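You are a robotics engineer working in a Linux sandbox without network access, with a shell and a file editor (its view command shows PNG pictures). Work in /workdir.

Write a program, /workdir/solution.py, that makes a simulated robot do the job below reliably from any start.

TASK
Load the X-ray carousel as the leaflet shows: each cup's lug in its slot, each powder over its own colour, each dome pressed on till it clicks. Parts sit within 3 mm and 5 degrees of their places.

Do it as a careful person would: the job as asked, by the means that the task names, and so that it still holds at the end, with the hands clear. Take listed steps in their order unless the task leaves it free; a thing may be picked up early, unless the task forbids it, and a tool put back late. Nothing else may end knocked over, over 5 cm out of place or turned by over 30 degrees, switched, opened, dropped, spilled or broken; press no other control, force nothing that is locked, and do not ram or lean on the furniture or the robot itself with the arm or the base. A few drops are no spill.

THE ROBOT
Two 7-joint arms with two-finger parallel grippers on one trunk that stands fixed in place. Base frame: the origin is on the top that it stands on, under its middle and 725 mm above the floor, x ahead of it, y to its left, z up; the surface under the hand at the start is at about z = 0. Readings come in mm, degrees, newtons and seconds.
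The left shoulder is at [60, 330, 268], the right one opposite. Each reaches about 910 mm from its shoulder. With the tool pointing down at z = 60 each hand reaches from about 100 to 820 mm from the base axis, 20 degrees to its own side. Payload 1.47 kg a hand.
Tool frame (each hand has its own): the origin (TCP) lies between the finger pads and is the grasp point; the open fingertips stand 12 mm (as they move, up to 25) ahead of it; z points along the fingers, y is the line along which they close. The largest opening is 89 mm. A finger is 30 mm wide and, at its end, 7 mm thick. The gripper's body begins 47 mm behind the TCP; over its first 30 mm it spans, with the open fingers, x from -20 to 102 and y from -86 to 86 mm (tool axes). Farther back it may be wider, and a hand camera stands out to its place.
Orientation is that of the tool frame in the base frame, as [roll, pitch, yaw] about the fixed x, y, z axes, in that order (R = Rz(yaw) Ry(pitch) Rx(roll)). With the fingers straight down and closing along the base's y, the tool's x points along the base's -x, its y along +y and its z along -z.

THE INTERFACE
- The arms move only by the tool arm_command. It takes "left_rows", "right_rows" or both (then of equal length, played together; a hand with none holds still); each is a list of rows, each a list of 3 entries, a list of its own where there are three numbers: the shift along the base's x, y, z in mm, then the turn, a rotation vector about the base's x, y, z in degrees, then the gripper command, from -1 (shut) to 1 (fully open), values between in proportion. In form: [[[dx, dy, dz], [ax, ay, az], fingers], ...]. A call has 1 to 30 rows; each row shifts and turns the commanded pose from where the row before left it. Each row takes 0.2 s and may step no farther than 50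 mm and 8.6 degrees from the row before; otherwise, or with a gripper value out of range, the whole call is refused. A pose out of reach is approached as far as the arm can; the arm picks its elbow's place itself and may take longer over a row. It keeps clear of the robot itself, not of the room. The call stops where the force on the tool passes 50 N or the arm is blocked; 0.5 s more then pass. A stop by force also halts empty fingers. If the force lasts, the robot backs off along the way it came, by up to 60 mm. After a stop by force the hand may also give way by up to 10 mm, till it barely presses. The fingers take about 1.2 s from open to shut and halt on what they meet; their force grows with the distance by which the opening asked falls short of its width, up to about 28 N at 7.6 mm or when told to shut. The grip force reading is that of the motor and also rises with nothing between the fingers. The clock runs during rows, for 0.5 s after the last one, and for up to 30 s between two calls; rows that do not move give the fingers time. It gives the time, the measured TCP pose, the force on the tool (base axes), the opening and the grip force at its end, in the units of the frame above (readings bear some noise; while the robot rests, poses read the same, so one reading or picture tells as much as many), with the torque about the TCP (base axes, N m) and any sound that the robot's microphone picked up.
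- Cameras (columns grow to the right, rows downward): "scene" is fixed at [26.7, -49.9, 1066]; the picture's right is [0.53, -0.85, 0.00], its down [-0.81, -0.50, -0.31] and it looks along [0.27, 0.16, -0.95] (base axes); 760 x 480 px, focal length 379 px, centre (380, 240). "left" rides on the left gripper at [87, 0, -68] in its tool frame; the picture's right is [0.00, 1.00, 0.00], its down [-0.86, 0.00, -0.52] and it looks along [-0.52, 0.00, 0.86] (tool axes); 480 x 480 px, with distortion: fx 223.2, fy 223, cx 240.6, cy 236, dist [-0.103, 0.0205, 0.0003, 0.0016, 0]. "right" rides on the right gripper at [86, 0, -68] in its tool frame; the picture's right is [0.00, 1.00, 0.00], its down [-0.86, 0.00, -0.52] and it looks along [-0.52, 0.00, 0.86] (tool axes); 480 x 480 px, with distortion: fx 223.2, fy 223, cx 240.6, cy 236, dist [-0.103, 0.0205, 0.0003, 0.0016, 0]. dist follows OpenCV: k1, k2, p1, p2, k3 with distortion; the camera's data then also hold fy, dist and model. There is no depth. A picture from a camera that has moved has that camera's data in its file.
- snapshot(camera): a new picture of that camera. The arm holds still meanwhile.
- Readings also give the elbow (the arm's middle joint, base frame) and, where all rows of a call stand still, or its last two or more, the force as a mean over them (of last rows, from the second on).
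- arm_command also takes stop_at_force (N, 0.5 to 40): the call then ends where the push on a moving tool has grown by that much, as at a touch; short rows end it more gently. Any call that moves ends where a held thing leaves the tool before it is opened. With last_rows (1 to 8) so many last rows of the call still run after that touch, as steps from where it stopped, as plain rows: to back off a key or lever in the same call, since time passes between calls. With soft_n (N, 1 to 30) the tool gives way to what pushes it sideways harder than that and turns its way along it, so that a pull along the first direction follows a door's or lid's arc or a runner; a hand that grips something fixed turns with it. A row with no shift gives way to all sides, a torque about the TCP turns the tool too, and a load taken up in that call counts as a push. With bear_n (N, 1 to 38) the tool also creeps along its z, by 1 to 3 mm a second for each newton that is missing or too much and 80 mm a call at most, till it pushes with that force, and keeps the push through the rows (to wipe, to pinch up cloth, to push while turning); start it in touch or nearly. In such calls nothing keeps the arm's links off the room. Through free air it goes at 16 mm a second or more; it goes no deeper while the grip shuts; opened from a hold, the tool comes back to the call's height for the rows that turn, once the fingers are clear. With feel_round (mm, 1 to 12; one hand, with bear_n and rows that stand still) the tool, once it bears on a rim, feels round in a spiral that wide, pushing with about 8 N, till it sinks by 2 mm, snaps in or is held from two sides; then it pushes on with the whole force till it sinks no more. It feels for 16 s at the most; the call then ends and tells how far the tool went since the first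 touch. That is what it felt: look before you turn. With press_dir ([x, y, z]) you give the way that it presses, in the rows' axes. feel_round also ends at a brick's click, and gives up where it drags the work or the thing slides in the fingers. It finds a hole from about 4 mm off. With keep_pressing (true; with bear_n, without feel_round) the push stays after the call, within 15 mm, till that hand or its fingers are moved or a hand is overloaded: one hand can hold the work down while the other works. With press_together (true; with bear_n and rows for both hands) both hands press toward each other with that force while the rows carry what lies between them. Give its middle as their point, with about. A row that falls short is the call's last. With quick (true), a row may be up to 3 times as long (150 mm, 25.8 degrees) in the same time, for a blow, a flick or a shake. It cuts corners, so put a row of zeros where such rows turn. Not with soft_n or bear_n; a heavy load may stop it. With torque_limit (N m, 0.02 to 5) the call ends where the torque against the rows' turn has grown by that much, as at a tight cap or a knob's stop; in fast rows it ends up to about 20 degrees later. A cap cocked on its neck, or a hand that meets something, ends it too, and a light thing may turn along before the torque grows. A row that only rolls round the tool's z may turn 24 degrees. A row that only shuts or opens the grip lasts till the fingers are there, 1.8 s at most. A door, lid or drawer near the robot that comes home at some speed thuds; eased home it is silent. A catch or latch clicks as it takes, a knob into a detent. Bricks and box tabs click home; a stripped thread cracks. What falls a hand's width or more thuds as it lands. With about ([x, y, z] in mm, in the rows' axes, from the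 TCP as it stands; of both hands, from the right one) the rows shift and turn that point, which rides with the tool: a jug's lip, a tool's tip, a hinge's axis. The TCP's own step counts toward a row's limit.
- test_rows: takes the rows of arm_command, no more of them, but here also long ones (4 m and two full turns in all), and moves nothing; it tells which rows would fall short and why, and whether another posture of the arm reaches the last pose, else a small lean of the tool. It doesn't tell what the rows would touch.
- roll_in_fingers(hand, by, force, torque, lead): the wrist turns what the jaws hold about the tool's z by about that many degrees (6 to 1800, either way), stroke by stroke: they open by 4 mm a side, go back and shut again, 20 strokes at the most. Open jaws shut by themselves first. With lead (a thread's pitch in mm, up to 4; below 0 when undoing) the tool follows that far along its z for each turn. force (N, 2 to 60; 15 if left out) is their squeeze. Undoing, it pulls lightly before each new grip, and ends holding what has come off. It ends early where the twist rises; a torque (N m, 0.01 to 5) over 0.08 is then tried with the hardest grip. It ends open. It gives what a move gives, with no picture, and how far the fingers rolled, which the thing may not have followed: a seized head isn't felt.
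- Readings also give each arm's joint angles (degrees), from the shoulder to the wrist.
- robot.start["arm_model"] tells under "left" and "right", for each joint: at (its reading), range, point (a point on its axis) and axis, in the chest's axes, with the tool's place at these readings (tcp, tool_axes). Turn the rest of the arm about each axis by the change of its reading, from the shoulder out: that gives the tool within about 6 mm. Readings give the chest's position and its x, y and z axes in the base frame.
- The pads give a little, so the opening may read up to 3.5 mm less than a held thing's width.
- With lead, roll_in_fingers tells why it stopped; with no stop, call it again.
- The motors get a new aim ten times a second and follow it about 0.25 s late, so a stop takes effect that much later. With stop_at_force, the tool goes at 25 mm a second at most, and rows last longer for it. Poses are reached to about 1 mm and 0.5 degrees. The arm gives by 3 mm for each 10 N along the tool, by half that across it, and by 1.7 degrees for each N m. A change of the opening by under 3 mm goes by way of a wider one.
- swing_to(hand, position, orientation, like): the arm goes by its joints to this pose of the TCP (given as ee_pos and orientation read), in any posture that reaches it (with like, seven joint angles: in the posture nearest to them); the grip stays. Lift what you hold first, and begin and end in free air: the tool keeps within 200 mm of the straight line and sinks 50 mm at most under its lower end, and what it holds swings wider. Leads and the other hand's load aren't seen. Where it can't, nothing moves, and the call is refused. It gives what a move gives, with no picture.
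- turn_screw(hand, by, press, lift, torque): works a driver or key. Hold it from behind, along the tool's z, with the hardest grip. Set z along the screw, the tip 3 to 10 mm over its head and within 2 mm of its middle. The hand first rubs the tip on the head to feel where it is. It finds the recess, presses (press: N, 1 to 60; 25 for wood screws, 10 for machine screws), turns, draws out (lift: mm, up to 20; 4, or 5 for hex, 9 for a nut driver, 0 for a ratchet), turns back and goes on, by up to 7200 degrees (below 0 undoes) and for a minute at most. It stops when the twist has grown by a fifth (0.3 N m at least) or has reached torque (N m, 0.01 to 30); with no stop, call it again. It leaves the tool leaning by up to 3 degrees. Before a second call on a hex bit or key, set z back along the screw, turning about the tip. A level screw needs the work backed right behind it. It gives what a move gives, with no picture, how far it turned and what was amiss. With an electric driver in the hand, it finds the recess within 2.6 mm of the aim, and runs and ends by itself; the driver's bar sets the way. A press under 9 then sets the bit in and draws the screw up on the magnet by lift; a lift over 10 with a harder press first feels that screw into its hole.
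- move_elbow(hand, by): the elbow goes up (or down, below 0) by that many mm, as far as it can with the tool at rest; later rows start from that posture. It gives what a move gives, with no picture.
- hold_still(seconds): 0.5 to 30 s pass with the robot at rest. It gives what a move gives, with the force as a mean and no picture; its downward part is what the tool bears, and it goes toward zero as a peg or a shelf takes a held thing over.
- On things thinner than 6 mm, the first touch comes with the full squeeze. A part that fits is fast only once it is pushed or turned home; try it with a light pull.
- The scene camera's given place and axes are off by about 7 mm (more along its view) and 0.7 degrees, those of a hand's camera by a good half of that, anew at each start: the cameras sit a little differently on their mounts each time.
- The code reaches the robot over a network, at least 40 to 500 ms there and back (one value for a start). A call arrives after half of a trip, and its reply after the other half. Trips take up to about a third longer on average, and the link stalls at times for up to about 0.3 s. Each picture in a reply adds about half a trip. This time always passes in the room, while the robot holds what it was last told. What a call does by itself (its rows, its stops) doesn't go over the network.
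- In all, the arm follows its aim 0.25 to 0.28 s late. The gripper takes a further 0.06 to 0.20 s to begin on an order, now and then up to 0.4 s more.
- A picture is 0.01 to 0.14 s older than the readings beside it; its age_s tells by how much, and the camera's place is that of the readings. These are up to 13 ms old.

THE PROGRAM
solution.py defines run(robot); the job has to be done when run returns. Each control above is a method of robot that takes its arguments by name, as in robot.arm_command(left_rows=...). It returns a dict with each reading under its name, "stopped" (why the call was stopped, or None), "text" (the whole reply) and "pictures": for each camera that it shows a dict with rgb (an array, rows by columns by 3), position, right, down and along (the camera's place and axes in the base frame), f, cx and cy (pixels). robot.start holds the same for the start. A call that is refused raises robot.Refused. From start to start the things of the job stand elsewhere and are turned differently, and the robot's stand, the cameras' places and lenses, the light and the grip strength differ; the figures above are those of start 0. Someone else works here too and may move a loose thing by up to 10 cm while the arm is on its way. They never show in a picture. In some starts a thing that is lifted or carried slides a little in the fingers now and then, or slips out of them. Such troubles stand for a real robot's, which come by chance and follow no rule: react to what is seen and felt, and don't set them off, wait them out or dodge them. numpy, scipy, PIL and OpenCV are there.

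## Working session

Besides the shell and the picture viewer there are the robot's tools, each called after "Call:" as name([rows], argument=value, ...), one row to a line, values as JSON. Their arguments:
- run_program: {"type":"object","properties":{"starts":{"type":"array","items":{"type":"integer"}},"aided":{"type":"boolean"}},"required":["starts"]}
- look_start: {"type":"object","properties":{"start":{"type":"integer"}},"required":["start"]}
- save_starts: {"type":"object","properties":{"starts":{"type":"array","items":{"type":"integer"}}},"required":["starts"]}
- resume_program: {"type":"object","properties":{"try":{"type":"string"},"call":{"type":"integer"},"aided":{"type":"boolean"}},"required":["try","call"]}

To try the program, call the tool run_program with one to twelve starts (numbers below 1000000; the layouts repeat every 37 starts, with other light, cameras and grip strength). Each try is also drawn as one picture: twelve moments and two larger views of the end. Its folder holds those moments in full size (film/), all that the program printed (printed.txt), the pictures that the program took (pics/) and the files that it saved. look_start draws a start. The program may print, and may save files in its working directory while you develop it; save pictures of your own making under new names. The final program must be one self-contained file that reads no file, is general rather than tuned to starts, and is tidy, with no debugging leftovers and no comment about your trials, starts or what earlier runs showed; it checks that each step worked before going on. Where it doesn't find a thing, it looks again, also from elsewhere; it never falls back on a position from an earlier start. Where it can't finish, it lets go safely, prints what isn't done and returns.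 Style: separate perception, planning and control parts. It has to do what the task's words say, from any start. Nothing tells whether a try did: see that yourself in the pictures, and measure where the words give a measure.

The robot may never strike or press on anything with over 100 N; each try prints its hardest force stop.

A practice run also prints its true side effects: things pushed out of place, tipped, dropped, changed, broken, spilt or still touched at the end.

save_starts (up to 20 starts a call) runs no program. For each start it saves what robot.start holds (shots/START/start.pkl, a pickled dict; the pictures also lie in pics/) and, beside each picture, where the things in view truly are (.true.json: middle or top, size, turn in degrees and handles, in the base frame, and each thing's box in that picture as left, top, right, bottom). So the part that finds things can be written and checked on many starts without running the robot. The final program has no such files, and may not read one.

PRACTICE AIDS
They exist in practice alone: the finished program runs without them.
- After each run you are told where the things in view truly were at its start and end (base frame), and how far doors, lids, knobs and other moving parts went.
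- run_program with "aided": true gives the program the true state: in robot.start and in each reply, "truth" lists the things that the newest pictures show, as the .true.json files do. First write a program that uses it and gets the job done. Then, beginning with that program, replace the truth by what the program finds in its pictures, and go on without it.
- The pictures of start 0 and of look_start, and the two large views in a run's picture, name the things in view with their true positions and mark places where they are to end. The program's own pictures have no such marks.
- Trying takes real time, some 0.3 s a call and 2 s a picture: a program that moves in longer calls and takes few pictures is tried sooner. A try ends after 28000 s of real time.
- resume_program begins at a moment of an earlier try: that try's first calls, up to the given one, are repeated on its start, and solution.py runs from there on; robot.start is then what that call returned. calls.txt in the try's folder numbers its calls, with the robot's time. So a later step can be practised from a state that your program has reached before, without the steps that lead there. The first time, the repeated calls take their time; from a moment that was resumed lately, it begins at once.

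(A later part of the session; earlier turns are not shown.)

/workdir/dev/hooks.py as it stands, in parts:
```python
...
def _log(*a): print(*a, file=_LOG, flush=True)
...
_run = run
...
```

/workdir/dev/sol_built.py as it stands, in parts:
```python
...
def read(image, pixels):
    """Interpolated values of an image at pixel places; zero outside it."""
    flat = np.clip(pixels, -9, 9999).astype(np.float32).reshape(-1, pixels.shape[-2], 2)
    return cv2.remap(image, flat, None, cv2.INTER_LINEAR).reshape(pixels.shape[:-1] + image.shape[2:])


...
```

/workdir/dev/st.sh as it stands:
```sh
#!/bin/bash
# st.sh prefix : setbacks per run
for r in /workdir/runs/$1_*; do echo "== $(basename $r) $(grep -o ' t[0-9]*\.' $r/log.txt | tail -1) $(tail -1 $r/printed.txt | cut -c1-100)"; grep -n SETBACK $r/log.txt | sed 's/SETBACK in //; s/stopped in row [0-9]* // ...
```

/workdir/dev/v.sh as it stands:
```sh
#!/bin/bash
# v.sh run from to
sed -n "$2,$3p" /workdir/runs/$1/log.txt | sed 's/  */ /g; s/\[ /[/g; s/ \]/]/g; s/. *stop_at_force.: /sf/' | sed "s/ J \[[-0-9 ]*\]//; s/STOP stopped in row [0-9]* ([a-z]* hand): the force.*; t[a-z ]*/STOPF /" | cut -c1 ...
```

Call:
run_program(starts=[112,114,117,119,121,127,128,129,131,132,135,139], aided=true)

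```text
start 112: the program ran to its end; ended at 608 s after 398 calls; force stops 0; side effects: none; picture: runs/016_start112/film.png
truly, at the start (base frame, mm): sample carousel middle [242.0, 100.0, 19.0], turned 59.0 degrees; sample cup middle [67.0, 223.0, 11.0], turned 35.0 degrees; blue powder sample middle [264.0, -120.0, 7.0], turned 128.0 degrees; sample cup middle [357.0, 344.0, 11.0], turned -125.0 degrees; red powder sample middle [327.0, -189.0, 7.0], turned 123.0 degrees; sample cup middle [439.0, 244.0, 11.0], turned 14.0 degrees; green powder sample middle [95.0, -167.0, 7.0], turned -109.0 degrees; sample cup middle [454.0, 595.0, 11.0], turned 142.0 degrees; yellow powder sample middle [418.0, -49.0, 7.0], turned 162.0 degrees; sample dome middle [485.0, 451.0, 12.0], turned 157.0 degrees; sample dome middle [291.0, 505.0, 12.0], turned -78.0 degrees; sample dome middle [247.0, -253.0, 12.0], turned -113.0 degrees; sample dome middle [549.0, -281.0, 12.0], turned 152.0 degrees; leaflet middle [597.0, 86.0, 133.0], turned -94.0 degrees
truly, at the end (base frame, mm): sample carousel middle [242.0, 100.0, 19.0], turned 59.0 degrees; sample cup middle [228.0, 155.0, 23.0], turned 104.0 degrees; blue powder sample middle [191.0, 87.0, 36.0], turned 121.0 degrees; sample cup middle [256.0, 44.0, 23.0], turned -76.0 degrees; red powder sample middle [229.0, 151.0, 36.0], turned 126.0 degrees; sample cup middle [298.0, 113.0, 23.0], turned 15.0 degrees; green powder sample middle [294.0, 112.0, 36.0], turned -124.0 degrees; sample cup middle [188.0, 86.0, 23.0], turned -166.0 degrees; yellow powder sample middle [256.0, 48.0, 36.0], turned 155.0 degrees; sample dome middle [294.0, 112.0, 40.0], turned 151.0 degrees; sample dome middle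 [229.0, 151.0, 40.0], turned -105.0 degrees; sample dome middle [256.0, 48.0, 40.0], turned -120.0 degrees; sample dome middle [192.0, 87.0, 40.0], turned -178.0 degrees
Setback: the left hand did not get hold of the cup.
Setback: the left hand has no free way.
Setback: the views of the carousel do not agree.
Setback: the views of the carousel do not agree.
Setback: stopped in row 15 (right hand): the held thing left the tool.
The carousel is loaded.

start 114: the program ran to its end; ended at 642 s after 338 calls; force stops 0; side effects: none; picture: runs/016_start114/film.png
truly, at the start (base frame, mm): sample carousel middle [269.0, -117.0, 19.0], turned -91.0 degrees; sample cup middle [124.0, 19.0, 11.0], turned -93.0 degrees; blue powder sample middle [388.0, -346.0, 7.0], turned 64.0 degrees; sample cup middle [94.0, 111.0, 11.0], turned 107.0 degrees; red powder sample middle [118.0, -400.0, 7.0], turned -21.0 degrees; sample cup middle [225.0, 61.0, 11.0], turned 118.0 degrees; green powder sample middle [299.0, -401.0, 7.0], turned 122.0 degrees; sample cup middle [375.0, 176.0, 11.0], turned 37.0 degrees; yellow powder sample middle [268.0, -546.0, 7.0], turned 17.0 degrees; sample dome middle [455.0, 346.0, 12.0], turned 107.0 degrees; sample dome middle [353.0, 322.0, 12.0], turned 170.0 degrees; sample dome middle [187.0, -293.0, 12.0], turned -101.0 degrees; sample dome middle [467.0, -183.0, 12.0], turned 180.0 degrees; leaflet middle [628.0, -31.0, 133.0], turned -87.0 degrees
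truly, at the end (base frame, mm): sample carousel middle [269.0, -117.0, 19.0], turned -91.0 degrees; sample cup middle [228.0, -157.0, 23.0], turned -137.0 degrees; blue powder sample middle [307.0, -81.0, 36.0], turned 69.0 degrees; sample cup middle [229.0, -77.0, 23.0], turned 134.0 degrees; red powder sample middle [307.0, -155.0, 36.0], turned 27.0 degrees; sample cup middle [310.0, -78.0, 23.0], turned 45.0 degrees; green powder sample middle [231.0, -155.0, 36.0], turned 142.0 degrees; sample cup middle [309.0, -158.0, 23.0], turned -45.0 degrees; yellow powder sample middle [231.0, -80.0, 36.0], turned 31.0 degrees; sample dome middle [231.0, -79.0, 40.0], turned 81.0 degrees; sample dome middle [307.0, -81.0, 40.0], turned 158.0 degrees; sample dome middle [231.0, -155.0, 40.0], turned -77.0 degrees; sample dome middle [306.0, -155.0, 40.0], turned -177.0 degrees
Setback: stopped in row 18 (left hand): the held thing left the tool.
Setback: a cup is not where it was seen.
Setback: stopped in row 13 (left hand): the held thing left the tool.
The carousel is loaded.

start 117: the program ran to its end; ended at 403 s after 234 calls; force stops 0; side effects: none; picture: runs/016_start117/film.png
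truly, at the start (base frame, mm): sample carousel middle [338.0, 237.0, 19.0], turned -102.0 degrees; sample cup middle [305.0, 442.0, 11.0], turned -4.0 degrees; blue powder sample middle [161.0, 326.0, 7.0], turned 89.0 degrees; sample cup middle [503.0, 475.0, 11.0], turned -58.0 degrees; red powder sample middle [97.0, -16.0, 7.0], turned -162.0 degrees; sample cup middle [394.0, 396.0, 11.0], turned -24.0 degrees; green powder sample middle [147.0, 169.0, 7.0], turned 65.0 degrees; sample cup middle [280.0, 545.0, 11.0], turned -103.0 degrees; yellow powder sample middle [336.0, 38.0, 7.0], turned 36.0 degrees; sample dome middle [209.0, 417.0, 12.0], turned -58.0 degrees; sample dome middle [338.0, 685.0, 12.0], turned -3.0 degrees; sample dome middle [442.0, -80.0, 12.0], turned -128.0 degrees; sample dome middle [267.0, -145.0, 12.0], turned 179.0 degrees; leaflet middle [591.0, 190.0, 133.0], turned -97.0 degrees
truly, at the end (base frame, mm): sample carousel middle [338.0, 237.0, 19.0], turned -102.0 degrees; sample cup middle [385.0, 267.0, 23.0], turned 32.0 degrees; blue powder sample middle [381.0, 266.0, 36.0], turned 92.0 degrees; sample cup middle [290.0, 207.0, 23.0], turned -148.0 degrees; red powder sample middle [366.0, 194.0, 36.0], turned -169.0 degrees; sample cup middle [368.0, 190.0, 23.0], turned -57.0 degrees; green powder sample middle [293.0, 208.0, 36.0], turned 68.0 degrees; sample cup middle [308.0, 286.0, 23.0], turned 123.0 degrees; yellow powder sample middle [309.0, 283.0, 36.0], turned 19.0 degrees; sample dome middle [310.0, 282.0, 40.0], turned -55.0 degrees; sample dome middle [382.0, 265.0, 40.0], turned -11.0 degrees; sample dome middle [293.0, 209.0, 40.0], turned -126.0 degrees; sample dome middle [366.0, 193.0, 40.0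], turned -178.0 degrees
The carousel is loaded.

start 119: the program ran to its end; ended at 426 s after 284 calls; force stops 0; side effects: none; picture: runs/016_start119/film.png
truly, at the start (base frame, mm): sample carousel middle [384.0, -230.0, 19.0], turned 178.0 degrees; sample cup middle [137.0, -130.0, 11.0], turned 44.0 degrees; blue powder sample middle [338.0, -61.0, 7.0], turned 1.0 degrees; sample cup middle [353.0, 176.0, 11.0], turned -65.0 degrees; sample cup middle [357.0, 309.0, 11.0], turned 160.0 degrees; green powder sample middle [199.0, -243.0, 7.0], turned 100.0 degrees; sample cup middle [102.0, 58.0, 11.0], turned -84.0 degrees; yellow powder sample middle [461.0, -368.0, 7.0], turned 8.0 degrees; sample dome middle [408.0, -56.0, 12.0], turned -151.0 degrees; sample dome middle [140.0, 169.0, 12.0], turned 92.0 degrees; sample dome middle [324.0, -404.0, 12.0], turned -144.0 degrees; sample dome middle [438.0, -507.0, 12.0], turned -69.0 degrees; leaflet middle [600.0, -115.0, 133.0], turned -88.0 degrees
truly, at the end (base frame, mm): sample carousel middle [384.0, -230.0, 19.0], turned 178.0 degrees; sample cup middle [426.0, -192.0, 23.0], turned 43.0 degrees; blue powder sample middle [421.0, -268.0, 36.0], turned -16.0 degrees; sample cup middle [342.0, -268.0, 23.0], turned -136.0 degrees; red powder sample middle [345.0, -266.0, 36.0], turned 96.0 degrees; sample cup middle [346.0, -188.0, 23.0], turned 134.0 degrees; green powder sample middle [348.0, -191.0, 36.0], turned 93.0 degrees; sample cup middle [423.0, -271.0, 23.0], turned -47.0 degrees; yellow powder sample middle [423.0, -194.0, 36.0], turned 2.0 degrees; sample dome middle [423.0, -194.0, 40.0], turned -149.0 degrees; sample dome middle [348.0, -191.0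, 40.0], turned 75.0 degrees; sample dome middle [345.0, -266.0, 40.0], turned -131.0 degrees; sample dome middle [421.0, -269.0, 40.0], turned -66.0 degrees
The carousel is loaded.

start 121: the program ran to its end; ended at 522 s after 319 calls; force stops 0; side effects: none; picture: runs/016_start121/film.png
truly, at the start (base frame, mm): sample carousel middle [276.0, 217.0, 19.0], turned -112.0 degrees; sample cup middle [135.0, 422.0, 11.0], turned -83.0 degrees; blue powder sample middle [284.0, -55.0, 7.0], turned 35.0 degrees; sample cup middle [246.0, 411.0, 11.0], turned 110.0 degrees; red powder sample middle [353.0, 10.0, 7.0], turned -94.0 degrees; sample cup middle [421.0, 662.0, 11.0], turned 93.0 degrees; green powder sample middle [101.0, 118.0, 7.0], turned 35.0 degrees; sample cup middle [404.0, 391.0, 11.0], turned 179.0 degrees; yellow powder sample middle [480.0, -103.0, 7.0], turned 93.0 degrees; sample dome middle [235.0, 722.0, 12.0], turned 63.0 degrees; sample dome middle [239.0, 516.0, 12.0], turned 90.0 degrees; sample dome middle [317.0, -189.0, 12.0], turned 5.0 degrees; sample dome middle [205.0, -125.0, 12.0], turned 67.0 degrees; leaflet middle [623.0, 229.0, 133.0], turned -73.0 degrees
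truly, at the end (base frame, mm): sample carousel middle [276.0, 217.0, 19.0], turned -112.0 degrees; sample cup middle [300.0, 165.0, 23.0], turned -67.0 degrees; blue powder sample middle [325.0, 237.0, 36.0], turned 38.0 degrees; sample cup middle [254.0, 268.0, 23.0], turned 113.0 degrees; red powder sample middle [298.0, 167.0, 36.0], turned -89.0 degrees; sample cup middle [328.0, 239.0, 23.0], turned 23.0 degrees; green powder sample middle [227.0, 195.0, 36.0], turned 38.0 degrees; sample cup middle [224.0, 194.0, 23.0], turned -157.0 degrees; yellow powder sample middle [255.0, 265.0, 36.0], turned 96.0 degrees; sample dome middle [255.0, 265.0, 40.0], turned 47.0 degrees; sample dome middle [325.0, 237.0, 40.0], turned 83.0 degrees; sample dome middle [227.0, 196.0, 40.0], turned 18.0 degrees; sample dome middle [298.0, 168.0, 40.0], turned 71.0 degrees
Setback: the left hand fell short.
Setback: the left hand fell short.
Setback: the left hand did not get hold of the red powder.
The carousel is loaded.

start 127: the program ran to its end; ended at 453 s after 301 calls; force stops 0; side effects: none; picture: runs/016_start127/film.png
truly, at the start (base frame, mm): sample carousel middle [293.0, 131.0, 19.0], turned -135.0 degrees; sample cup middle [378.0, 263.0, 11.0], turned 130.0 degrees; blue powder sample middle [320.0, -15.0, 7.0], turned 50.0 degrees; sample cup middle [371.0, 403.0, 11.0], turned -27.0 degrees; red powder sample middle [136.0, 46.0, 7.0], turned -42.0 degrees; green powder sample middle [44.0, 162.0, 7.0], turned -150.0 degrees; sample cup middle [414.0, 200.0, 11.0], turned -40.0 degrees; yellow powder sample middle [3.0, -171.0, 7.0], turned -36.0 degrees; sample dome middle [616.0, 438.0, 12.0], turned 128.0 degrees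; sample dome middle [553.0, 351.0, 12.0], turned 171.0 degrees; sample dome middle [215.0, -29.0, 12.0], turned -124.0 degrees; sample dome middle [74.0, -56.0, 12.0], turned -164.0 degrees; leaflet middle [549.0, 7.0, 133.0], turned -133.0 degrees
truly, at the end (base frame, mm): sample carousel middle [227.0, 129.0, 19.0], turned -137.0 degrees; sample cup middle [228.0, 186.0, 23.0], turned 88.0 degrees; blue powder sample middle [280.0, 127.0, 36.0], turned 50.0 degrees; sample cup middle [226.0, 72.0, 23.0], turned -91.0 degrees; red powder sample middle [227.0, 75.0, 36.0], turned -43.0 degrees; sample cup middle [170.0, 131.0, 23.0], turned 180.0 degrees; green powder sample middle [174.0, 131.0, 36.0], turned -153.0 degrees; sample cup middle [284.0, 128.0, 23.0], turned 0.0 degrees; yellow powder sample middle [228.0, 183.0, 36.0], turned -37.0 degrees; sample dome middle [228.0, 182.0, 40.0], turned 126.0 degrees; sample dome middle [280.0, 128.0, 40.0], turned 171.0 degrees; sample dome middle [226.0, 76.0, 40.0], turned -125.0 degrees; sample dome middle [174.0, 131.0, 40.0], turned -136.0 degrees; leaflet middle [549.0, 7.0, 133.0], turned -133.0 degrees
Setback: the views of the carousel do not agree.
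The carousel is loaded.

start 128: the program crashed; ended at 208 s after 114 calls; force stops 0; side effects: none; picture: runs/016_start128/film.png
truly, at the start (base frame, mm): sample carousel middle [196.0, 66.0, 19.0], turned 149.0 degrees; sample cup middle [141.0, -132.0, 11.0], turned -106.0 degrees; blue powder sample middle [277.0, -248.0, 7.0], turned 175.0 degrees; red powder sample middle [178.0, -402.0, 7.0], turned -104.0 degrees; sample cup middle [322.0, 373.0, 11.0], turned -83.0 degrees; green powder sample middle [425.0, -160.0, 7.0], turned -88.0 degrees; sample cup middle [258.0, 260.0, 11.0], turned -180.0 degrees; yellow powder sample middle [323.0, -135.0, 7.0], turned 147.0 degrees; sample dome middle [325.0, 448.0, 12.0], turned -139.0 degrees; sample dome middle [373.0, 278.0, 12.0], turned -142.0 degrees; sample dome middle [-5.0, -213.0, 12.0], turned -158.0 degrees; sample dome middle [382.0, -298.0, 12.0], turned 142.0 degrees; leaflet middle [566.0, 92.0, 133.0], turned -97.0 degrees; box of nitrile gloves middle [650.0, 530.0, 33.0], turned -86.0 degrees
truly, at the end (base frame, mm): sample carousel middle [192.0, 72.0, 19.0], turned 150.0 degrees; sample cup middle [246.0, 87.0, 23.0], turned 15.0 degrees; blue powder sample middle [277.0, -248.0, 7.0], turned 175.0 degrees; sample cup middle [305.0, 200.0, 11.0], turned 1.0 degrees; red powder sample middle [178.0, -402.0, 7.0], turned -104.0 degrees; sample cup middle [207.0, 17.0, 23.0], turned -75.0 degrees; green powder sample middle [425.0, -160.0, 7.0], turned -88.0 degrees; sample cup middle [178.0, 127.0, 23.0], turned 106.0 degrees; yellow powder sample middle [323.0, -135.0, 7.0], turned 147.0 degrees; sample dome middle [325.0, 448.0, 12.0], turned -139.0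 degrees; sample dome middle [373.0, 278.0, 12.0], turned -142.0 degrees; sample dome middle [-5.0, -213.0, 12.0], turned -158.0 degrees; sample dome middle [382.0, -298.0, 12.0], turned 142.0 degrees
Traceback (most recent call last):
  File "solution.py", line 1968, in run
    try: _run(spy)
         ~~~~^^^^^
  File "solution.py", line 1885, in run
    job.load_all(shape)
    ~~~~~~~~~~~~^^^^^^^
  File "solution.py", line 1855, in load_all
    if not self.world.stations_for(shape) or not self.load_next(shape):
                                                 ~~~~~~~~~~~~~~^^^^^^^
  File "solution.py", line 1938, in g
    try: r = f(self, *a, **k)
             ~^^^^^^^^^^^^^^^
  File "solution.py", line 1836, in load_next
    grasp = self.reach_for(hand, part)
  File "solution.py", line 1937, in g
    if pre: _log(name, pre(self, *a, **k))
                       ~~~^^^^^^^^^^^^^^^
  File "solution.py", line 1949, in <lambda>
    _wrap(Job, 'reach_for', lambda j, h, p: f'=========== {h} {p} {_p(p.pose)} real {_tm.time()-_T0:.0f} | {_parts(j.world)}', lambda j, g, h, p: f'{g.station or "RELAY"} cost {g.cost:.0f} {_p(p.pose)} tool {to_polar(h, g.tool)} {_true(j.robot, p.pose)}')
                                                                                                            ~~~~~~^^^^^^^^^
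  File "solution.py", line 1945, in _parts
    def _parts(w): return ' '.join(f"{str(p)[0]}{p.shape.name[0] if p.colour else ''}{origin(p.pose)[:2 if p.pose[2,3]<1 else 3].round().astype(int).tolist()}e{p.error:.0f}s{p.score*10:.0f}{'L'*p.lug_seen}".replace(' ', '') for p in w.parts)
                          ~~~~~~~~^^^^^^^^^^^^^^^^^^^^^^^^^^^^^^^^^^^^^^^^^^^^^^^^^^^^^^^^^^^^^^^^^^^^^^^^^^^^^^^^^^^^^^^^^^^^^^^^^^^^^^^^^^^^^^^^^^^^^^^^^^^^^^^^^^^^^^^^^^^^^^^^^^^^^^^^^^^^^^^^^^^^^^^^^^^^^^^^^^^^^^^^^^^^^^^^^^^^^^^^^^^^^^^
  File "solution.py", line 1945, in <genexpr>
    def _parts(w): return ' '.join(f"{str(p)[0]}{p.shape.name[0] if p.colour else ''}{origin(p.pose)[:2 if p.pose[2,3]<1 else 3].round().astype(int).tolist()}e{p.error:.0f}s{p.score*10:.0f}{'L'*p.lug_seen}".replace(' ', '') for p in w.parts)
                                                                                                                                                                                              ~~~^~~~~~~~~~~
TypeError: can't multiply sequence by non-int of type 'numpy.bool'

start 129: the program crashed; ended at 139 s after 74 calls; force stops 0; side effects: none; picture: runs/016_start129/film.png
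truly, at the start (base frame, mm): sample carousel middle [382.0, 176.0, 19.0], turned 45.0 degrees; sample cup middle [414.0, 513.0, 11.0], turned 180.0 degrees; blue powder sample middle [339.0, 12.0, 7.0], turned 161.0 degrees; sample cup middle [814.0, 334.0, 11.0], turned -134.0 degrees; red powder sample middle [113.0, -51.0, 7.0], turned -67.0 degrees; sample cup middle [572.0, 265.0, 11.0], turned 142.0 degrees; green powder sample middle [288.0, -144.0, 7.0], turned 97.0 degrees; sample cup middle [470.0, 428.0, 11.0], turned 38.0 degrees; yellow powder sample middle [99.0, 106.0, 7.0], turned -18.0 degrees; sample dome middle [645.0, 365.0, 12.0], turned 106.0 degrees; sample dome middle [794.0, 499.0, 12.0], turned 63.0 degrees; sample dome middle [19.0, 167.0, 12.0], turned -47.0 degrees; sample dome middle [289.0, 69.0, 12.0], turned -69.0 degrees; leaflet middle [599.0, -4.0, 133.0], turned -129.0 degrees
truly, at the end (base frame, mm): sample carousel middle [382.0, 176.0, 19.0], turned 45.0 degrees; sample cup middle [397.0, 400.0, 11.0], turned -165.0 degrees; blue powder sample middle [339.0, 12.0, 7.0], turned 161.0 degrees; sample cup middle [814.0, 334.0, 11.0], turned -134.0 degrees; red powder sample middle [113.0, -51.0, 7.0], turned -67.0 degrees; sample cup middle [382.0, 233.0, 23.0], turned 91.0 degrees; green powder sample middle [288.0, -144.0, 7.0], turned 97.0 degrees; sample cup middle [439.0, 176.0, 23.0], turned 1.0 degrees; yellow powder sample middle [99.0, 106.0, 7.0], turned -18.0 degrees; sample dome middle [645.0, 365.0, 12.0], turned 106.0 degrees; sample dome middle [794.0, 499.0, 12.0], turned 63.0 degrees; sample dome middle [19.0, 167.0, 12.0], turned -47.0 degrees; sample dome middle [289.0, 69.0, 12.0], turned -69.0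 degrees
Setback: a cup is not where it was seen.
Traceback (most recent call last):
  File "solution.py", line 1968, in run
    try: _run(spy)
         ~~~~^^^^^
  File "solution.py", line 1885, in run
    job.load_all(shape)
    ~~~~~~~~~~~~^^^^^^^
  File "solution.py", line 1855, in load_all
    if not self.world.stations_for(shape) or not self.load_next(shape):
                                                 ~~~~~~~~~~~~~~^^^^^^^
  File "solution.py", line 1938, in g
    try: r = f(self, *a, **k)
             ~^^^^^^^^^^^^^^^
  File "solution.py", line 1836, in load_next
    grasp = self.reach_for(hand, part)
  File "solution.py", line 1937, in g
    if pre: _log(name, pre(self, *a, **k))
                       ~~~^^^^^^^^^^^^^^^
  File "solution.py", line 1949, in <lambda>
    _wrap(Job, 'reach_for', lambda j, h, p: f'=========== {h} {p} {_p(p.pose)} real {_tm.time()-_T0:.0f} | {_parts(j.world)}', lambda j, g, h, p: f'{g.station or "RELAY"} cost {g.cost:.0f} {_p(p.pose)} tool {to_polar(h, g.tool)} {_true(j.robot, p.pose)}')
                                                                                                            ~~~~~~^^^^^^^^^
  File "solution.py", line 1945, in _parts
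    def _parts(w): return ' '.join(f"{str(p)[0]}{p.shape.name[0] if p.colour else ''}{origin(p.pose)[:2 if p.pose[2,3]<1 else 3].round().astype(int).tolist()}e{p.error:.0f}s{p.score*10:.0f}{'L'*p.lug_seen}".replace(' ', '') for p in w.parts)
                          ~~~~~~~~^^^^^^^^^^^^^^^^^^^^^^^^^^^^^^^^^^^^^^^^^^^^^^^^^^^^^^^^^^^^^^^^^^^^^^^^^^^^^^^^^^^^^^^^^^^^^^^^^^^^^^^^^^^^^^^^^^^^^^^^^^^^^^^^^^^^^^^^^^^^^^^^^^^^^^^^^^^^^^^^^^^^^^^^^^^^^^^^^^^^^^^^^^^^^^^^^^^^^^^^^^^^^^^
  File "solution.py", line 1945, in <genexpr>
    def _parts(w): return ' '.join(f"{str(p)[0]}{p.shape.name[0] if p.colour else ''}{origin(p.pose)[:2 if p.pose[2,3]<1 else 3].round().astype(int).tolist()}e{p.error:.0f}s{p.score*10:.0f}{'L'*p.lug_seen}".replace(' ', '') for p in w.parts)
                                                                                                                                                                                              ~~~^~~~~~~~~~~
TypeError: can't multiply sequence by non-int of type 'numpy.bool'

start 131: the program crashed; ended at 229 s after 119 calls; force stops 0; side effects: none; picture: runs/016_start131/film.png
truly, at the start (base frame, mm): sample carousel middle [178.0, 55.0, 19.0], turned -87.0 degrees; sample cup middle [249.0, 283.0, 11.0], turned -155.0 degrees; blue powder sample middle [228.0, -267.0, 7.0], turned 11.0 degrees; sample cup middle [430.0, 455.0, 11.0], turned 6.0 degrees; red powder sample middle [291.0, -104.0, 7.0], turned -102.0 degrees; sample cup middle [253.0, 378.0, 11.0], turned -161.0 degrees; green powder sample middle [145.0, -235.0, 7.0], turned 87.0 degrees; sample cup middle [510.0, 349.0, 11.0], turned 100.0 degrees; yellow powder sample middle [195.0, -152.0, 7.0], turned 145.0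 degrees; sample dome middle [333.0, 445.0, 12.0], turned 105.0 degrees; sample dome middle [303.0, 192.0, 12.0], turned 65.0 degrees; sample dome middle [268.0, -346.0, 12.0], turned 61.0 degrees; sample dome middle [334.0, -243.0, 12.0], turned 158.0 degrees; leaflet middle [579.0, 48.0, 133.0], turned -86.0 degrees; box of nitrile gloves middle [650.0, 530.0, 33.0], turned -86.0 degrees
truly, at the end (base frame, mm): sample carousel middle [178.0, 54.0, 19.0], turned -87.0 degrees; sample cup middle [217.0, 97.0, 23.0], turned 49.0 degrees; blue powder sample middle [228.0, -267.0, 7.0], turned 11.0 degrees; sample cup middle [220.0, 17.0, 23.0], turned -42.0 degrees; red powder sample middle [291.0, -104.0, 7.0], turned -102.0 degrees; sample cup middle [137.0, 93.0, 23.0], turned 137.0 degrees; green powder sample middle [145.0, -235.0, 7.0], turned 87.0 degrees; sample cup middle [326.0, 305.0, 11.0], turned 90.0 degrees; yellow powder sample middle [195.0, -152.0, 7.0], turned 145.0 degrees; sample dome middle [333.0, 445.0, 12.0], turned 105.0 degrees; sample dome middle [303.0, 192.0, 12.0], turned 65.0 degrees; sample dome middle [268.0, -346.0, 12.0], turned 61.0 degrees; sample dome middle [334.0, -243.0, 12.0], turned 158.0 degrees
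Traceback (most recent call last):
  File "solution.py", line 1968, in run
    try: _run(spy)
         ~~~~^^^^^
  File "solution.py", line 1885, in run
    job.load_all(shape)
    ~~~~~~~~~~~~^^^^^^^
  File "solution.py", line 1855, in load_all
    if not self.world.stations_for(shape) or not self.load_next(shape):
                                                 ~~~~~~~~~~~~~~^^^^^^^
  File "solution.py", line 1938, in g
    try: r = f(self, *a, **k)
             ~^^^^^^^^^^^^^^^
  File "solution.py", line 1836, in load_next
    grasp = self.reach_for(hand, part)
  File "solution.py", line 1937, in g
    if pre: _log(name, pre(self, *a, **k))
                       ~~~^^^^^^^^^^^^^^^
  File "solution.py", line 1949, in <lambda>
    _wrap(Job, 'reach_for', lambda j, h, p: f'=========== {h} {p} {_p(p.pose)} real {_tm.time()-_T0:.0f} | {_parts(j.world)}', lambda j, g, h, p: f'{g.station or "RELAY"} cost {g.cost:.0f} {_p(p.pose)} tool {to_polar(h, g.tool)} {_true(j.robot, p.pose)}')
                                                                                                            ~~~~~~^^^^^^^^^
  File "solution.py", line 1945, in _parts
    def _parts(w): return ' '.join(f"{str(p)[0]}{p.shape.name[0] if p.colour else ''}{origin(p.pose)[:2 if p.pose[2,3]<1 else 3].round().astype(int).tolist()}e{p.error:.0f}s{p.score*10:.0f}{'L'*p.lug_seen}".replace(' ', '') for p in w.parts)
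                          ~~~~~~~~^^^^^^^^^^^^^^^^^^^^^^^^^^^^^^^^^^^^^^^^^^^^^^^^^^^^^^^^^^^^^^^^^^^^^^^^^^^^^^^^^^^^^^^^^^^^^^^^^^^^^^^^^^^^^^^^^^^^^^^^^^^^^^^^^^^^^^^^^^^^^^^^^^^^^^^^^^^^^^^^^^^^^^^^^^^^^^^^^^^^^^^^^^^^^^^^^^^^^^^^^^^^^^^
  File "solution.py", line 1945, in <genexpr>
    def _parts(w): return ' '.join(f"{str(p)[0]}{p.shape.name[0] if p.colour else ''}{origin(p.pose)[:2 if p.pose[2,3]<1 else 3].round().astype(int).tolist()}e{p.error:.0f}s{p.score*10:.0f}{'L'*p.lug_seen}".replace(' ', '') for p in w.parts)
                                                                                                                                                                                              ~~~^~~~~~~~~~~
TypeError: can't multiply sequence by non-int of type 'numpy.bool'

start 132: the program ran to its end; ended at 534 s after 300 calls; force stops 0; side effects: none; picture: runs/016_start132/film.png
truly, at the start (base frame, mm): sample carousel middle [226.0, 35.0, 19.0], turned -89.0 degrees; sample cup middle [179.0, -135.0, 11.0], turned 155.0 degrees; blue powder sample middle [63.0, -99.0, 7.0], turned 179.0 degrees; sample cup middle [357.0, 476.0, 11.0], turned 174.0 degrees; red powder sample middle [374.0, 56.0, 7.0], turned -27.0 degrees; sample cup middle [278.0, 289.0, 11.0], turned -122.0 degrees; green powder sample middle [229.0, -358.0, 7.0], turned 111.0 degrees; sample cup middle [71.0, 142.0, 11.0], turned 179.0 degrees; yellow powder sample middle [280.0, -174.0, 7.0], turned -143.0 degrees; sample dome middle [205.0, 475.0, 12.0], turned -46.0 degrees; sample dome middle [258.0, 201.0, 12.0], turned -125.0 degrees; sample dome middle [225.0, -275.0, 12.0], turned 178.0 degrees; sample dome middle [301.0, -303.0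, 12.0], turned 19.0 degrees; leaflet middle [528.0, 39.0, 133.0], turned -84.0 degrees; box of nitrile gloves middle [600.0, 480.0, 33.0], turned -86.0 degrees
truly, at the end (base frame, mm): sample carousel middle [226.0, 35.0, 19.0], turned -89.0 degrees; sample cup middle [186.0, 75.0, 23.0], turned 137.0 degrees; blue powder sample middle [264.0, 73.0, 36.0], turned -177.0 degrees; sample cup middle [266.0, 75.0, 23.0], turned 46.0 degrees; red powder sample middle [264.0, -3.0, 36.0], turned -22.0 degrees; sample cup middle [187.0, -5.0, 23.0], turned -133.0 degrees; green powder sample middle [190.0, -2.0, 36.0], turned 137.0 degrees; sample cup middle [266.0, -5.0, 23.0], turned -44.0 degrees; yellow powder sample middle [189.0, 73.0, 36.0], turned -157.0 degrees; sample dome middle [188.0, 73.0, 40.0], turned -50.0 degrees; sample dome middle [264.0, 73.0, 40.0], turned -119.0 degrees; sample dome middle [263.0, -2.0, 40.0], turned 174.0 degrees; sample dome middle [189.0, -2.0, 40.0], turned 24.0 degrees; box of nitrile gloves middle [600.0, 480.0, 33.0], turned -86.0 degrees
Setback: the left hand did not get hold of the cup.
Setback: a red powder cannot be measured.
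The carousel is loaded.

start 135: the program ran to its end; ended at 505 s after 277 calls; force stops 0; side effects: none; picture: runs/016_start135/film.png
truly, at the start (base frame, mm): sample carousel middle [269.0, 257.0, 19.0], turned -90.0 degrees; sample cup middle [53.0, 450.0, 11.0], turned 1.0 degrees; blue powder sample middle [332.0, 120.0, 7.0], turned -8.0 degrees; sample cup middle [110.0, 626.0, 11.0], turned 89.0 degrees; red powder sample middle [259.0, 43.0, 7.0], turned 89.0 degrees; sample cup middle [349.0, 421.0, 11.0], turned -23.0 degrees; green powder sample middle [298.0, -44.0, 7.0], turned -21.0 degrees; sample cup middle [291.0, 502.0, 11.0], turned 155.0 degrees; yellow powder sample middle [364.0, -66.0, 7.0], turned -139.0 degrees; sample dome middle [211.0, 401.0, 12.0], turned 96.0 degrees; sample dome middle [413.0, 573.0, 12.0], turned -159.0 degrees; sample dome middle [441.0, -135.0, 12.0], turned -174.0 degrees; sample dome middle [239.0, -156.0, 12.0], turned -56.0 degrees; leaflet middle [550.0, 227.0, 133.0], turned -84.0 degrees
truly, at the end (base frame, mm): sample carousel middle [269.0, 257.0, 19.0], turned -90.0 degrees; sample cup middle [229.0, 217.0, 23.0], turned -135.0 degrees; blue powder sample middle [306.0, 295.0, 36.0], turned -24.0 degrees; sample cup middle [308.0, 297.0, 23.0], turned 44.0 degrees; red powder sample middle [307.0, 220.0, 36.0], turned 84.0 degrees; sample cup middle [309.0, 217.0, 23.0], turned -44.0 degrees; green powder sample middle [232.0, 220.0, 36.0], turned -15.0 degrees; sample cup middle [228.0, 298.0, 23.0], turned 135.0 degrees; yellow powder sample middle [231.0, 295.0, 36.0], turned -134.0 degrees; sample dome middle [231.0, 295.0, 40.0], turned 92.0 degrees;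 sample dome middle [306.0, 295.0, 40.0], turned -163.0 degrees; sample dome middle [232.0, 219.0, 40.0], turned -158.0 degrees; sample dome middle [306.0, 220.0, 40.0], turned -61.0 degrees
Setback: the left hand has no free way.
Setback: a cup is not where it was seen.
Setback: the left hand has no free way.
The carousel is loaded.

start 139: the program ran to its end; ended at 537 s after 304 calls; force stops 0; side effects: none; picture: runs/016_start139/film.png
truly, at the start (base frame, mm): sample carousel middle [258.0, -57.0, 19.0], turned -164.0 degrees; sample cup middle [201.0, 195.0, 11.0], turned 36.0 degrees; blue powder sample middle [403.0, -268.0, 7.0], turned -39.0 degrees; sample cup middle [467.0, 43.0, 11.0], turned 169.0 degrees; red powder sample middle [301.0, -240.0, 7.0], turned -169.0 degrees; sample cup middle [232.0, 436.0, 11.0], turned 93.0 degrees; green powder sample middle [400.0, -371.0, 7.0], turned -120.0 degrees; sample cup middle [419.0, 388.0, 11.0], turned 161.0 degrees; yellow powder sample middle [270.0, 103.0, 7.0], turned 0.0 degrees; sample dome middle [314.0, 476.0, 12.0], turned 14.0 degrees; sample dome middle [422.0, 118.0, 12.0], turned 36.0 degrees; sample dome middle [465.0, -170.0, 12.0], turned 7.0 degrees; sample dome middle [276.0, -390.0, 12.0], turned 30.0 degrees; leaflet middle [635.0, 4.0, 133.0], turned -94.0 degrees
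truly, at the end (base frame, mm): sample carousel middle [258.0, -57.0, 19.0], turned -164.0 degrees; sample cup middle [308.0, -84.0, 23.0], turned -29.0 degrees; blue powder sample middle [305.0, -82.0, 36.0], turned -38.0 degrees; sample cup middle [208.0, -30.0, 23.0], turned 151.0 degrees; red powder sample middle [231.0, -104.0, 36.0], turned -166.0 degrees; sample cup middle [230.0, -107.0, 23.0], turned -118.0 degrees; green powder sample middle [211.0, -31.0, 36.0], turned -99.0 degrees; sample cup middle [285.0, -7.0, 23.0], turned 61.0 degrees; yellow powder sample middle [284.0, -10.0, 36.0], turned 1.0 degrees; sample dome middle [211.0, -32.0, 40.0], turned 6.0 degrees; sample dome middle [284.0, -10.0, 40.0], turned 38.0 degrees; sample dome middle [305.0, -82.0, 40.0], turned -22.0 degrees; sample dome middle [232.0, -104.0, 40.0], turned 41.0 degrees
Setback: the left hand fell short.
Setback: stopped in row 1 (left hand): the held thing left the tool.
Setback: the views of the carousel do not agree.
The carousel is loaded.
```

```bash
cd /workdir && sed -i "s/'L'\*p.lug_seen/'L'*int(p.lug_seen)/" dev/hooks.py && python3 - <<'E'
p='/workdir/dev/hooks.py'; s=open(p).read()
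s=s.replace("    try: _run(spy)\n","    try: _run(spy)\n    except Exception: _log(_tb.format_exc()); print('CRASH', _tb.format_exc()[-300:])\n")
open(p,'w').write(s)
E
dev/st.sh 016 | grep -v Traceback | cut -c1-120; grep -c "insert -> False" runs/016_*/log.txt | tr '\n' ' ' | sed 's/runs.016_start//g; s/.log.txt//g'; echo; grep -c "touch_down" runs/016_*/log.txt | tr '\n' ' ' | sed 's/runs.016_start//g; s/.log.txt//g'
```

```text
== 016_start112  t608. The carousel is loaded.
46:pick the left hand did not get hold of the cup
228:travel the left hand has no free way
268:calibrate the views of the carousel do not agree
280:calibrate the views of the carousel do not agree
448:travel (right hand): the held thing left the tool
== 016_start114  t641. The carousel is loaded.
49:travel (left hand): the held thing left the tool
124:reach_for a cup is not where it was seen
348:travel (left hand): the held thing left the tool
== 016_start117  t403. The carousel is loaded.
== 016_start119  t425. The carousel is loaded.
== 016_start121  t521. The carousel is loaded.
48:pick the left hand fell short
64:pick the left hand fell short
206:pick the left hand did not get hold of the red powder
== 016_start127  t453. The carousel is loaded.
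13:calibrate the views of the carousel do not agree
== 016_start128  t208. TypeError: can't multiply sequence by non-int of type 'numpy.bool'
== 016_start129  t138. TypeError: can't multiply sequence by non-int of type 'numpy.bool'
66:reach_for a cup is not where it was seen
== 016_start131  t228. TypeError: can't multiply sequence by non-int of type 'numpy.bool'
== 016_start132  t533. The carousel is loaded.
21:pick the left hand did not get hold of the cup
159:reach_for a red powder cannot be measured
== 016_start135  t504. The carousel is loaded.
6:travel the left hand has no free way
89:reach_for a cup is not where it was seen
99:travel the left hand has no free way
== 016_start139  t536. The carousel is loaded.
47:pick the left hand fell short
171:travel (left hand): the held thing left the tool
237:calibrate the views of the carousel do not agree
112:1 114:0 117:1 119:0 121:0 127:1 128:2 129:0 131:2 132:0 135:1 139:1 
112:22 114:21 117:16 119:17 121:19 127:18 128:12 129:4 131:15 132:16 135:21 139:20 
```

```bash
cd /workdir && dev/v.sh 016_start112 40 46 170; dev/v.sh 016_start112 220 229 260; dev/v.sh 016_start112 257 292 130 | grep -v move_; echo; dev/v.sh 016_start121 42 48 170; dev/v.sh 016_start121 60 64 170; dev/v.sh 016_start139 43 47 170; dev/v.sh 016_start135 1 12 200;  dev/v.sh 016_start135 93 99 200
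```

```text
 #35 t72.9 arm_c l n4 [359.1 347.3 112.2] [179.7 0.1 -115.] F [0.3 0.9 -0.2] gap 57.4 
 #36 t74.1 move_ l n0 [359.1 347.3 112.] [179.7 0.1 -115.] F [0.4 -0.3 0.4] gap 57.4 
 reach_for -> yellow cost 17 [358.8 347.2 0.] yaw -125.1 tilt 0.0 tool [299.3 3.3 31.3 -118.4 -0.] | TRUE sample cup err [-0.5 -0. 0.] yaw -125.0 tilt 0
 #37 t75.8 arm_c l n5 [358.9 347.9 62.] [180. 0. -114.9] F [-0.5 0.2 0.1] gap 57.4 
 #38 t78.3 arm_c l n9 {sf6} [359.3 347.8 31.3] [180. 0. -114.9] F [0.1 0.6 0.2] gap 57.4 
 #39 t80.4 arm_c l n2 [359.3 347.8 31.2] [180. 0. -115.3] F [-0.7 -0.5 -0.3] gap 0.0 
SETBACK in pick the left hand did not get hold of the cup
 #171 TEST left hand would fall short: row 12, 13, 14, 15, 16 (row 12: the arm would meet the other arm; short by 2.0 mm and 5.0 degrees; no clear posture reaches the last pose from here; it does with the tool turned by [-15.0, 0.0, 0.0] degrees about the base
 #172 TEST left hand would fall short: row 2, 3, 4, 5, 6, 7, 8, 9, 10, 11, 12, 13, 14, 15, 16, 17, 18 (row 2: the arm would meet the other arm; short by 1.0 mm and 8.0 degrees; no clear posture reaches the last pose from here; it does with the tool turned by [
 #173 TEST left hand would fall short: row 15, 16, 17, 18, 19, 20, 21, 22 (row 15: the arm would meet the other arm; short by 2.0 mm and 5.0 degrees; no clear posture reaches the last pose from here; it does with the tool turned by [-10.0, 11.0, 0.0] degrees a
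 #174 TEST left hand would fall short: row 12, 13, 14, 15, 16 (row 12: the arm would meet the other arm; short by 6.0 mm and 9.0 degrees; no clear posture reaches the last pose from here; it does with the tool turned by [-15.0, 0.0, -2.0] degrees about the bas
 #175 TEST left hand would fall short: row 2, 3, 4, 5, 6, 7, 8, 9, 10 (row 2: the arm would meet the other arm; short by 1.0 mm and 3.0 degrees; no clear posture reaches the last pose from here; it does with the tool turned by [0.0, -15.0, 0.0] degrees about t
 #176 TEST left hand would fall short: row 9, 10, 11, 12, 13, 14 (row 9: the arm would meet the other arm; short by 3.0 mm and 7.0 degrees; another posture of the arm reaches the last pose)
 #177 TEST left hand would fall short: row 4, 5 (row 4: the arm would meet the other arm; short by 3.0 mm and 7.0 degrees; another posture of the arm reaches the last pose)
 #178 TEST left hand would fall short: row 1, 2, 3, 4, 5, 6, 7, 8, 9 (row 1: the arm would meet the other arm; short by 4.0 mm and 5.0 degrees; another posture of the arm reaches the last pose)
SETBACK in travel the left hand has no free way
recover left
reach_for =========== right green powder [95.1 -167.5 0.] yaw 0.0 tilt 0.0 real 326 | d[291,504]e4s9 d[485,451]e3s8 d[555,-285]e18
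 #200 t312.4 arm_c l n19 [219.4 606.7 300.5] [179.9 0.1 -59.8] F [-0.9 -0.3 -0.6] gap 40.4 
calibrate right
 #203 t320.1 arm_c r n26 [211.7 100. 130.5] [179.8 -0.1 -174.4] F [-0.4 0.5 0.1] gap 89.1 
 #204 snap 38 right
 #206 t325.3 arm_c r n18 [254.5 126.8 90.] [180. 0.1 66.9] F [0. 0.5 -0.7] gap 89.1 
 #207 snap 39 right
 #209 t330.8 arm_c r n18 [262.6 76.9 110.] [-179.9 0.1 -51.5] F [0.5 0. 0.5] gap 89.1 
 #210 snap 40 right
 #211 snap 41 scene
SETBACK in calibrate the views of the carousel do not agree
recover right
 #212 snap 42 right
reach_for =========== right green powder [95.1 -167.5 0.] yaw 0.0 tilt 0.0 real 347 | d[291,504]e4s9 d[485,451]e3s9 d[555,-285]e18
calibrate right
 #214 t335.6 arm_c r n3 [261.9 78.4 129.8] [-179.9 0.1 -51.4] F [0.1 -0.2 0.8] gap 89.1 
 #215 snap 43 right
 #217 t340.9 arm_c r n18 [254.8 127.6 89.4] [179.9 0. 67.] F [0. -0.5 -1.5] gap 89.1 
 #218 snap 44 right
 #220 t346.2 arm_c r n18 [212.5 98.3 110.6] [179.8 0.1 -174.5] F [-0.8 1.1 -0.3] gap 89.1 
 #221 snap 45 right
 #222 snap 46 scene
SETBACK in calibrate the views of the carousel do not agree
recover right
 #223 snap 47 right
reach_for =========== left green powder [95.1 -167.5 0.] yaw 0.0 tilt 0.0 real 361 | d[291,504]e4s9 d[485,451]e3s9 d[555,-285]e18s
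 #225 t356.1 arm_c r n27 [361.2 -438.7 297.3] [179.9 0.1 70.3] F [0.1 0.4 -0.2] gap 89.1 
calibrate left
 calibrate -> [89.9 -2.6 -72.8] [242.1 99.6 0.] yaw 103.9 tilt 0.0
 #226 TEST left hand would fall short: row 16 (row 16: the arm would meet the other arm; short by 29.0 mm and 0.0 degrees; no clea
 #227 TEST left hand would fall short: row 15 (row 15: the arm would meet the other arm; short by 27.0 mm and 0.0 degrees; no clea
 #228 TEST left hand would fall short: row 15 (row 15: the arm would meet the robot's body; short by 31.0 mm and 1.0 degrees; no c
 #229 TEST left hand would fall short: row 16 (row 16: the arm would meet the robot's body; short by 81.0 mm and 2.0 degrees; no c
 #230 TEST left hand would fall short: row 16 (row 16: the arm would meet the other arm; short by 84.0 mm and 2.0 degrees; no clea
 #231 TEST left hand would fall short: row 15 (row 15: the arm would meet the other arm; short by 76.0 mm and 0.0 degrees; no clea

 #36 t72.5 move_ l n0 [246.6 408.6 112.4] [-179.8 -0.1 79.1] F [0.2 0.7 0.7] gap 57.5 
 #37 snap 7 left
 #39 t76.5 arm_c l n4 [247. 406.5 111.9] [-179.8 -0.2 88.6] F [-0.4 -0.5 0.4] gap 57.5 
 reach_for -> yellow cost 19 [246.8 406.9 0.] yaw 108.7 tilt 0.0 tool [202. 22.4 31.3 66.4 -0.] | TRUE sample cup err [-0.5 -0.3 0.] yaw 110.0 tilt 0
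 #40 t78.1 arm_c l n5 [247.1 406.3 61.9] [-180. 0. 89.] F [-0.2 -0.3 0.5] gap 57.5 
 #41 t79.4 arm_c l n9 {sf6} [247.1 406.2 53.9] [-180. 0. 89.] F [-0.1 -0.1 0.1] gap 57.5 
SETBACK in pick the left hand fell short
 #51 t93.1 move_ l n0 [246.7 407.6 111.] [-180. 0. 89.] F [0.2 0.1 -0.6] gap 57.4 
 reach_for -> yellow cost 19 [246.8 407.1 0.] yaw 108.9 tilt 0.0 tool [202.1 22.4 31.3 66.5 -0.] | TRUE sample cup err [-0.6 -0.1 0.] yaw 110.0 tilt 0
 #52 t94.5 arm_c l n4 [247.4 406.7 60.4] [180. 0. 88.5] F [-0.4 0.6 0.1] gap 57.4 
 #53 t95.8 arm_c l n8 {sf6} [246.9 406.5 51.7] [180. 0. 88.5] F [-0.4 0.7 1.5] gap 57.4 
SETBACK in pick the left hand fell short
 #38 t87.0 move_ l n0 [232.3 431.9 111.2] [-179.8 0. 72.3] F [-0.2 -0.5 -0.5] gap 58.0 
 reach_for -> yellow cost 38 [232.1 431.7 0.] yaw 92.0 tilt 0.0 tool [199.9 30.6 31.3 41.4 -0.] | TRUE sample cup err [-0.2 -0.3 0.] yaw 93.0 tilt 0
 #39 t88.6 arm_c l n4 [231.7 432.2 61.3] [-179.8 -0.1 72.3] F [0. -0.6 -0.1] gap 58.0 
 #40 t89.8 arm_c l n9 {sf6} [231.7 432.1 60.1] [-179.8 -0.1 72.3] F [-0.2 -0.5 -0.2] gap 58.0 
SETBACK in pick the left hand fell short
 survey -> [454. 209.4 0.] yaw -84.0 tilt 0.0d[132,479]e71s7 c[43,445]e18s5L c[105,618]e16s5L d[440,-138]e16s9 bp[333,118]e16s8 gp[298,-46]e16s7 yp[364,-68]e16s7
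reach_for =========== left cup [104.6 618.4 0.] yaw 88.3 tilt 0.0 real 28 | d[132,479]e71s7 c[43,445]e18s5L c[105,618]e16s5L d[440,-138]e16s9 bp[333,118]e16s8 gp[298,-46]e16s7 yp[364,-68]e16s7
 #2 t11.2 arm_c r n19 [315.8 -374. 300.7] [-180. -0.1 110.1] F [0.9 0. -0.5] gap 89.2 
 #3 t12.4 move_ r n0 [316. -373.9 300.7] [180. -0.1 110.2] F [1.1 -0.5 0.3] gap 89.2 
calibrate left
SETBACK in travel the left hand has no free way
recover left
 #4 snap 0 left
reach_for =========== left cup [104.3 618.5 0.] yaw 87.1 tilt 0.0 real 39 | d[207,396]e23s7 c[43,445]e18s5L c[104,618]e16s5L d[440,-138]e16s9 bp[333,118]e16s8 gp[298,-46]e16s7 yp[364,-68]e16s7
calibrate left
 #6 t20.1 arm_c l n23 [300.6 270.2 130.9] [179.9 -0.2 101.8] F [0.6 0. 0.3] gap 88.7 
 #7 t21.7 move_ l n0 [300.7 270.3 130.8] [179.9 -0.1 101.8] F [0.8 0.2 -0.3] gap 88.7 
reach_for =========== left cup [86.6 440.7 0.] yaw 160.5 tilt 0.0 real 159 | d[215,379]e18s7 c[87,441]e6s5 d[440,-138]e16s9 bp[333,120]e1s9 gp[298,-44]e1s8 yp[364,-66]e1s9 rp[259,43]e1s9 d[413,573]e2s
calibrate left
 calibrate -> [82.1 0.9 -61.5] [269.2 257. 0.] yaw -44.6 tilt 0.0
 #69 t138.6 arm_c l n28 [99.3 475. 108.7] [179.7 23.8 70.5] F [-0.7 0.5 -0.8] gap 58.4 
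 #70 t139.8 move_ l n0 [99.3 475. 108.6] [179.7 23.9 70.5] F [0.2 -0.9 0.4] gap 58.4 
 #71 snap 15 left
SETBACK in travel the left hand has no free way
```

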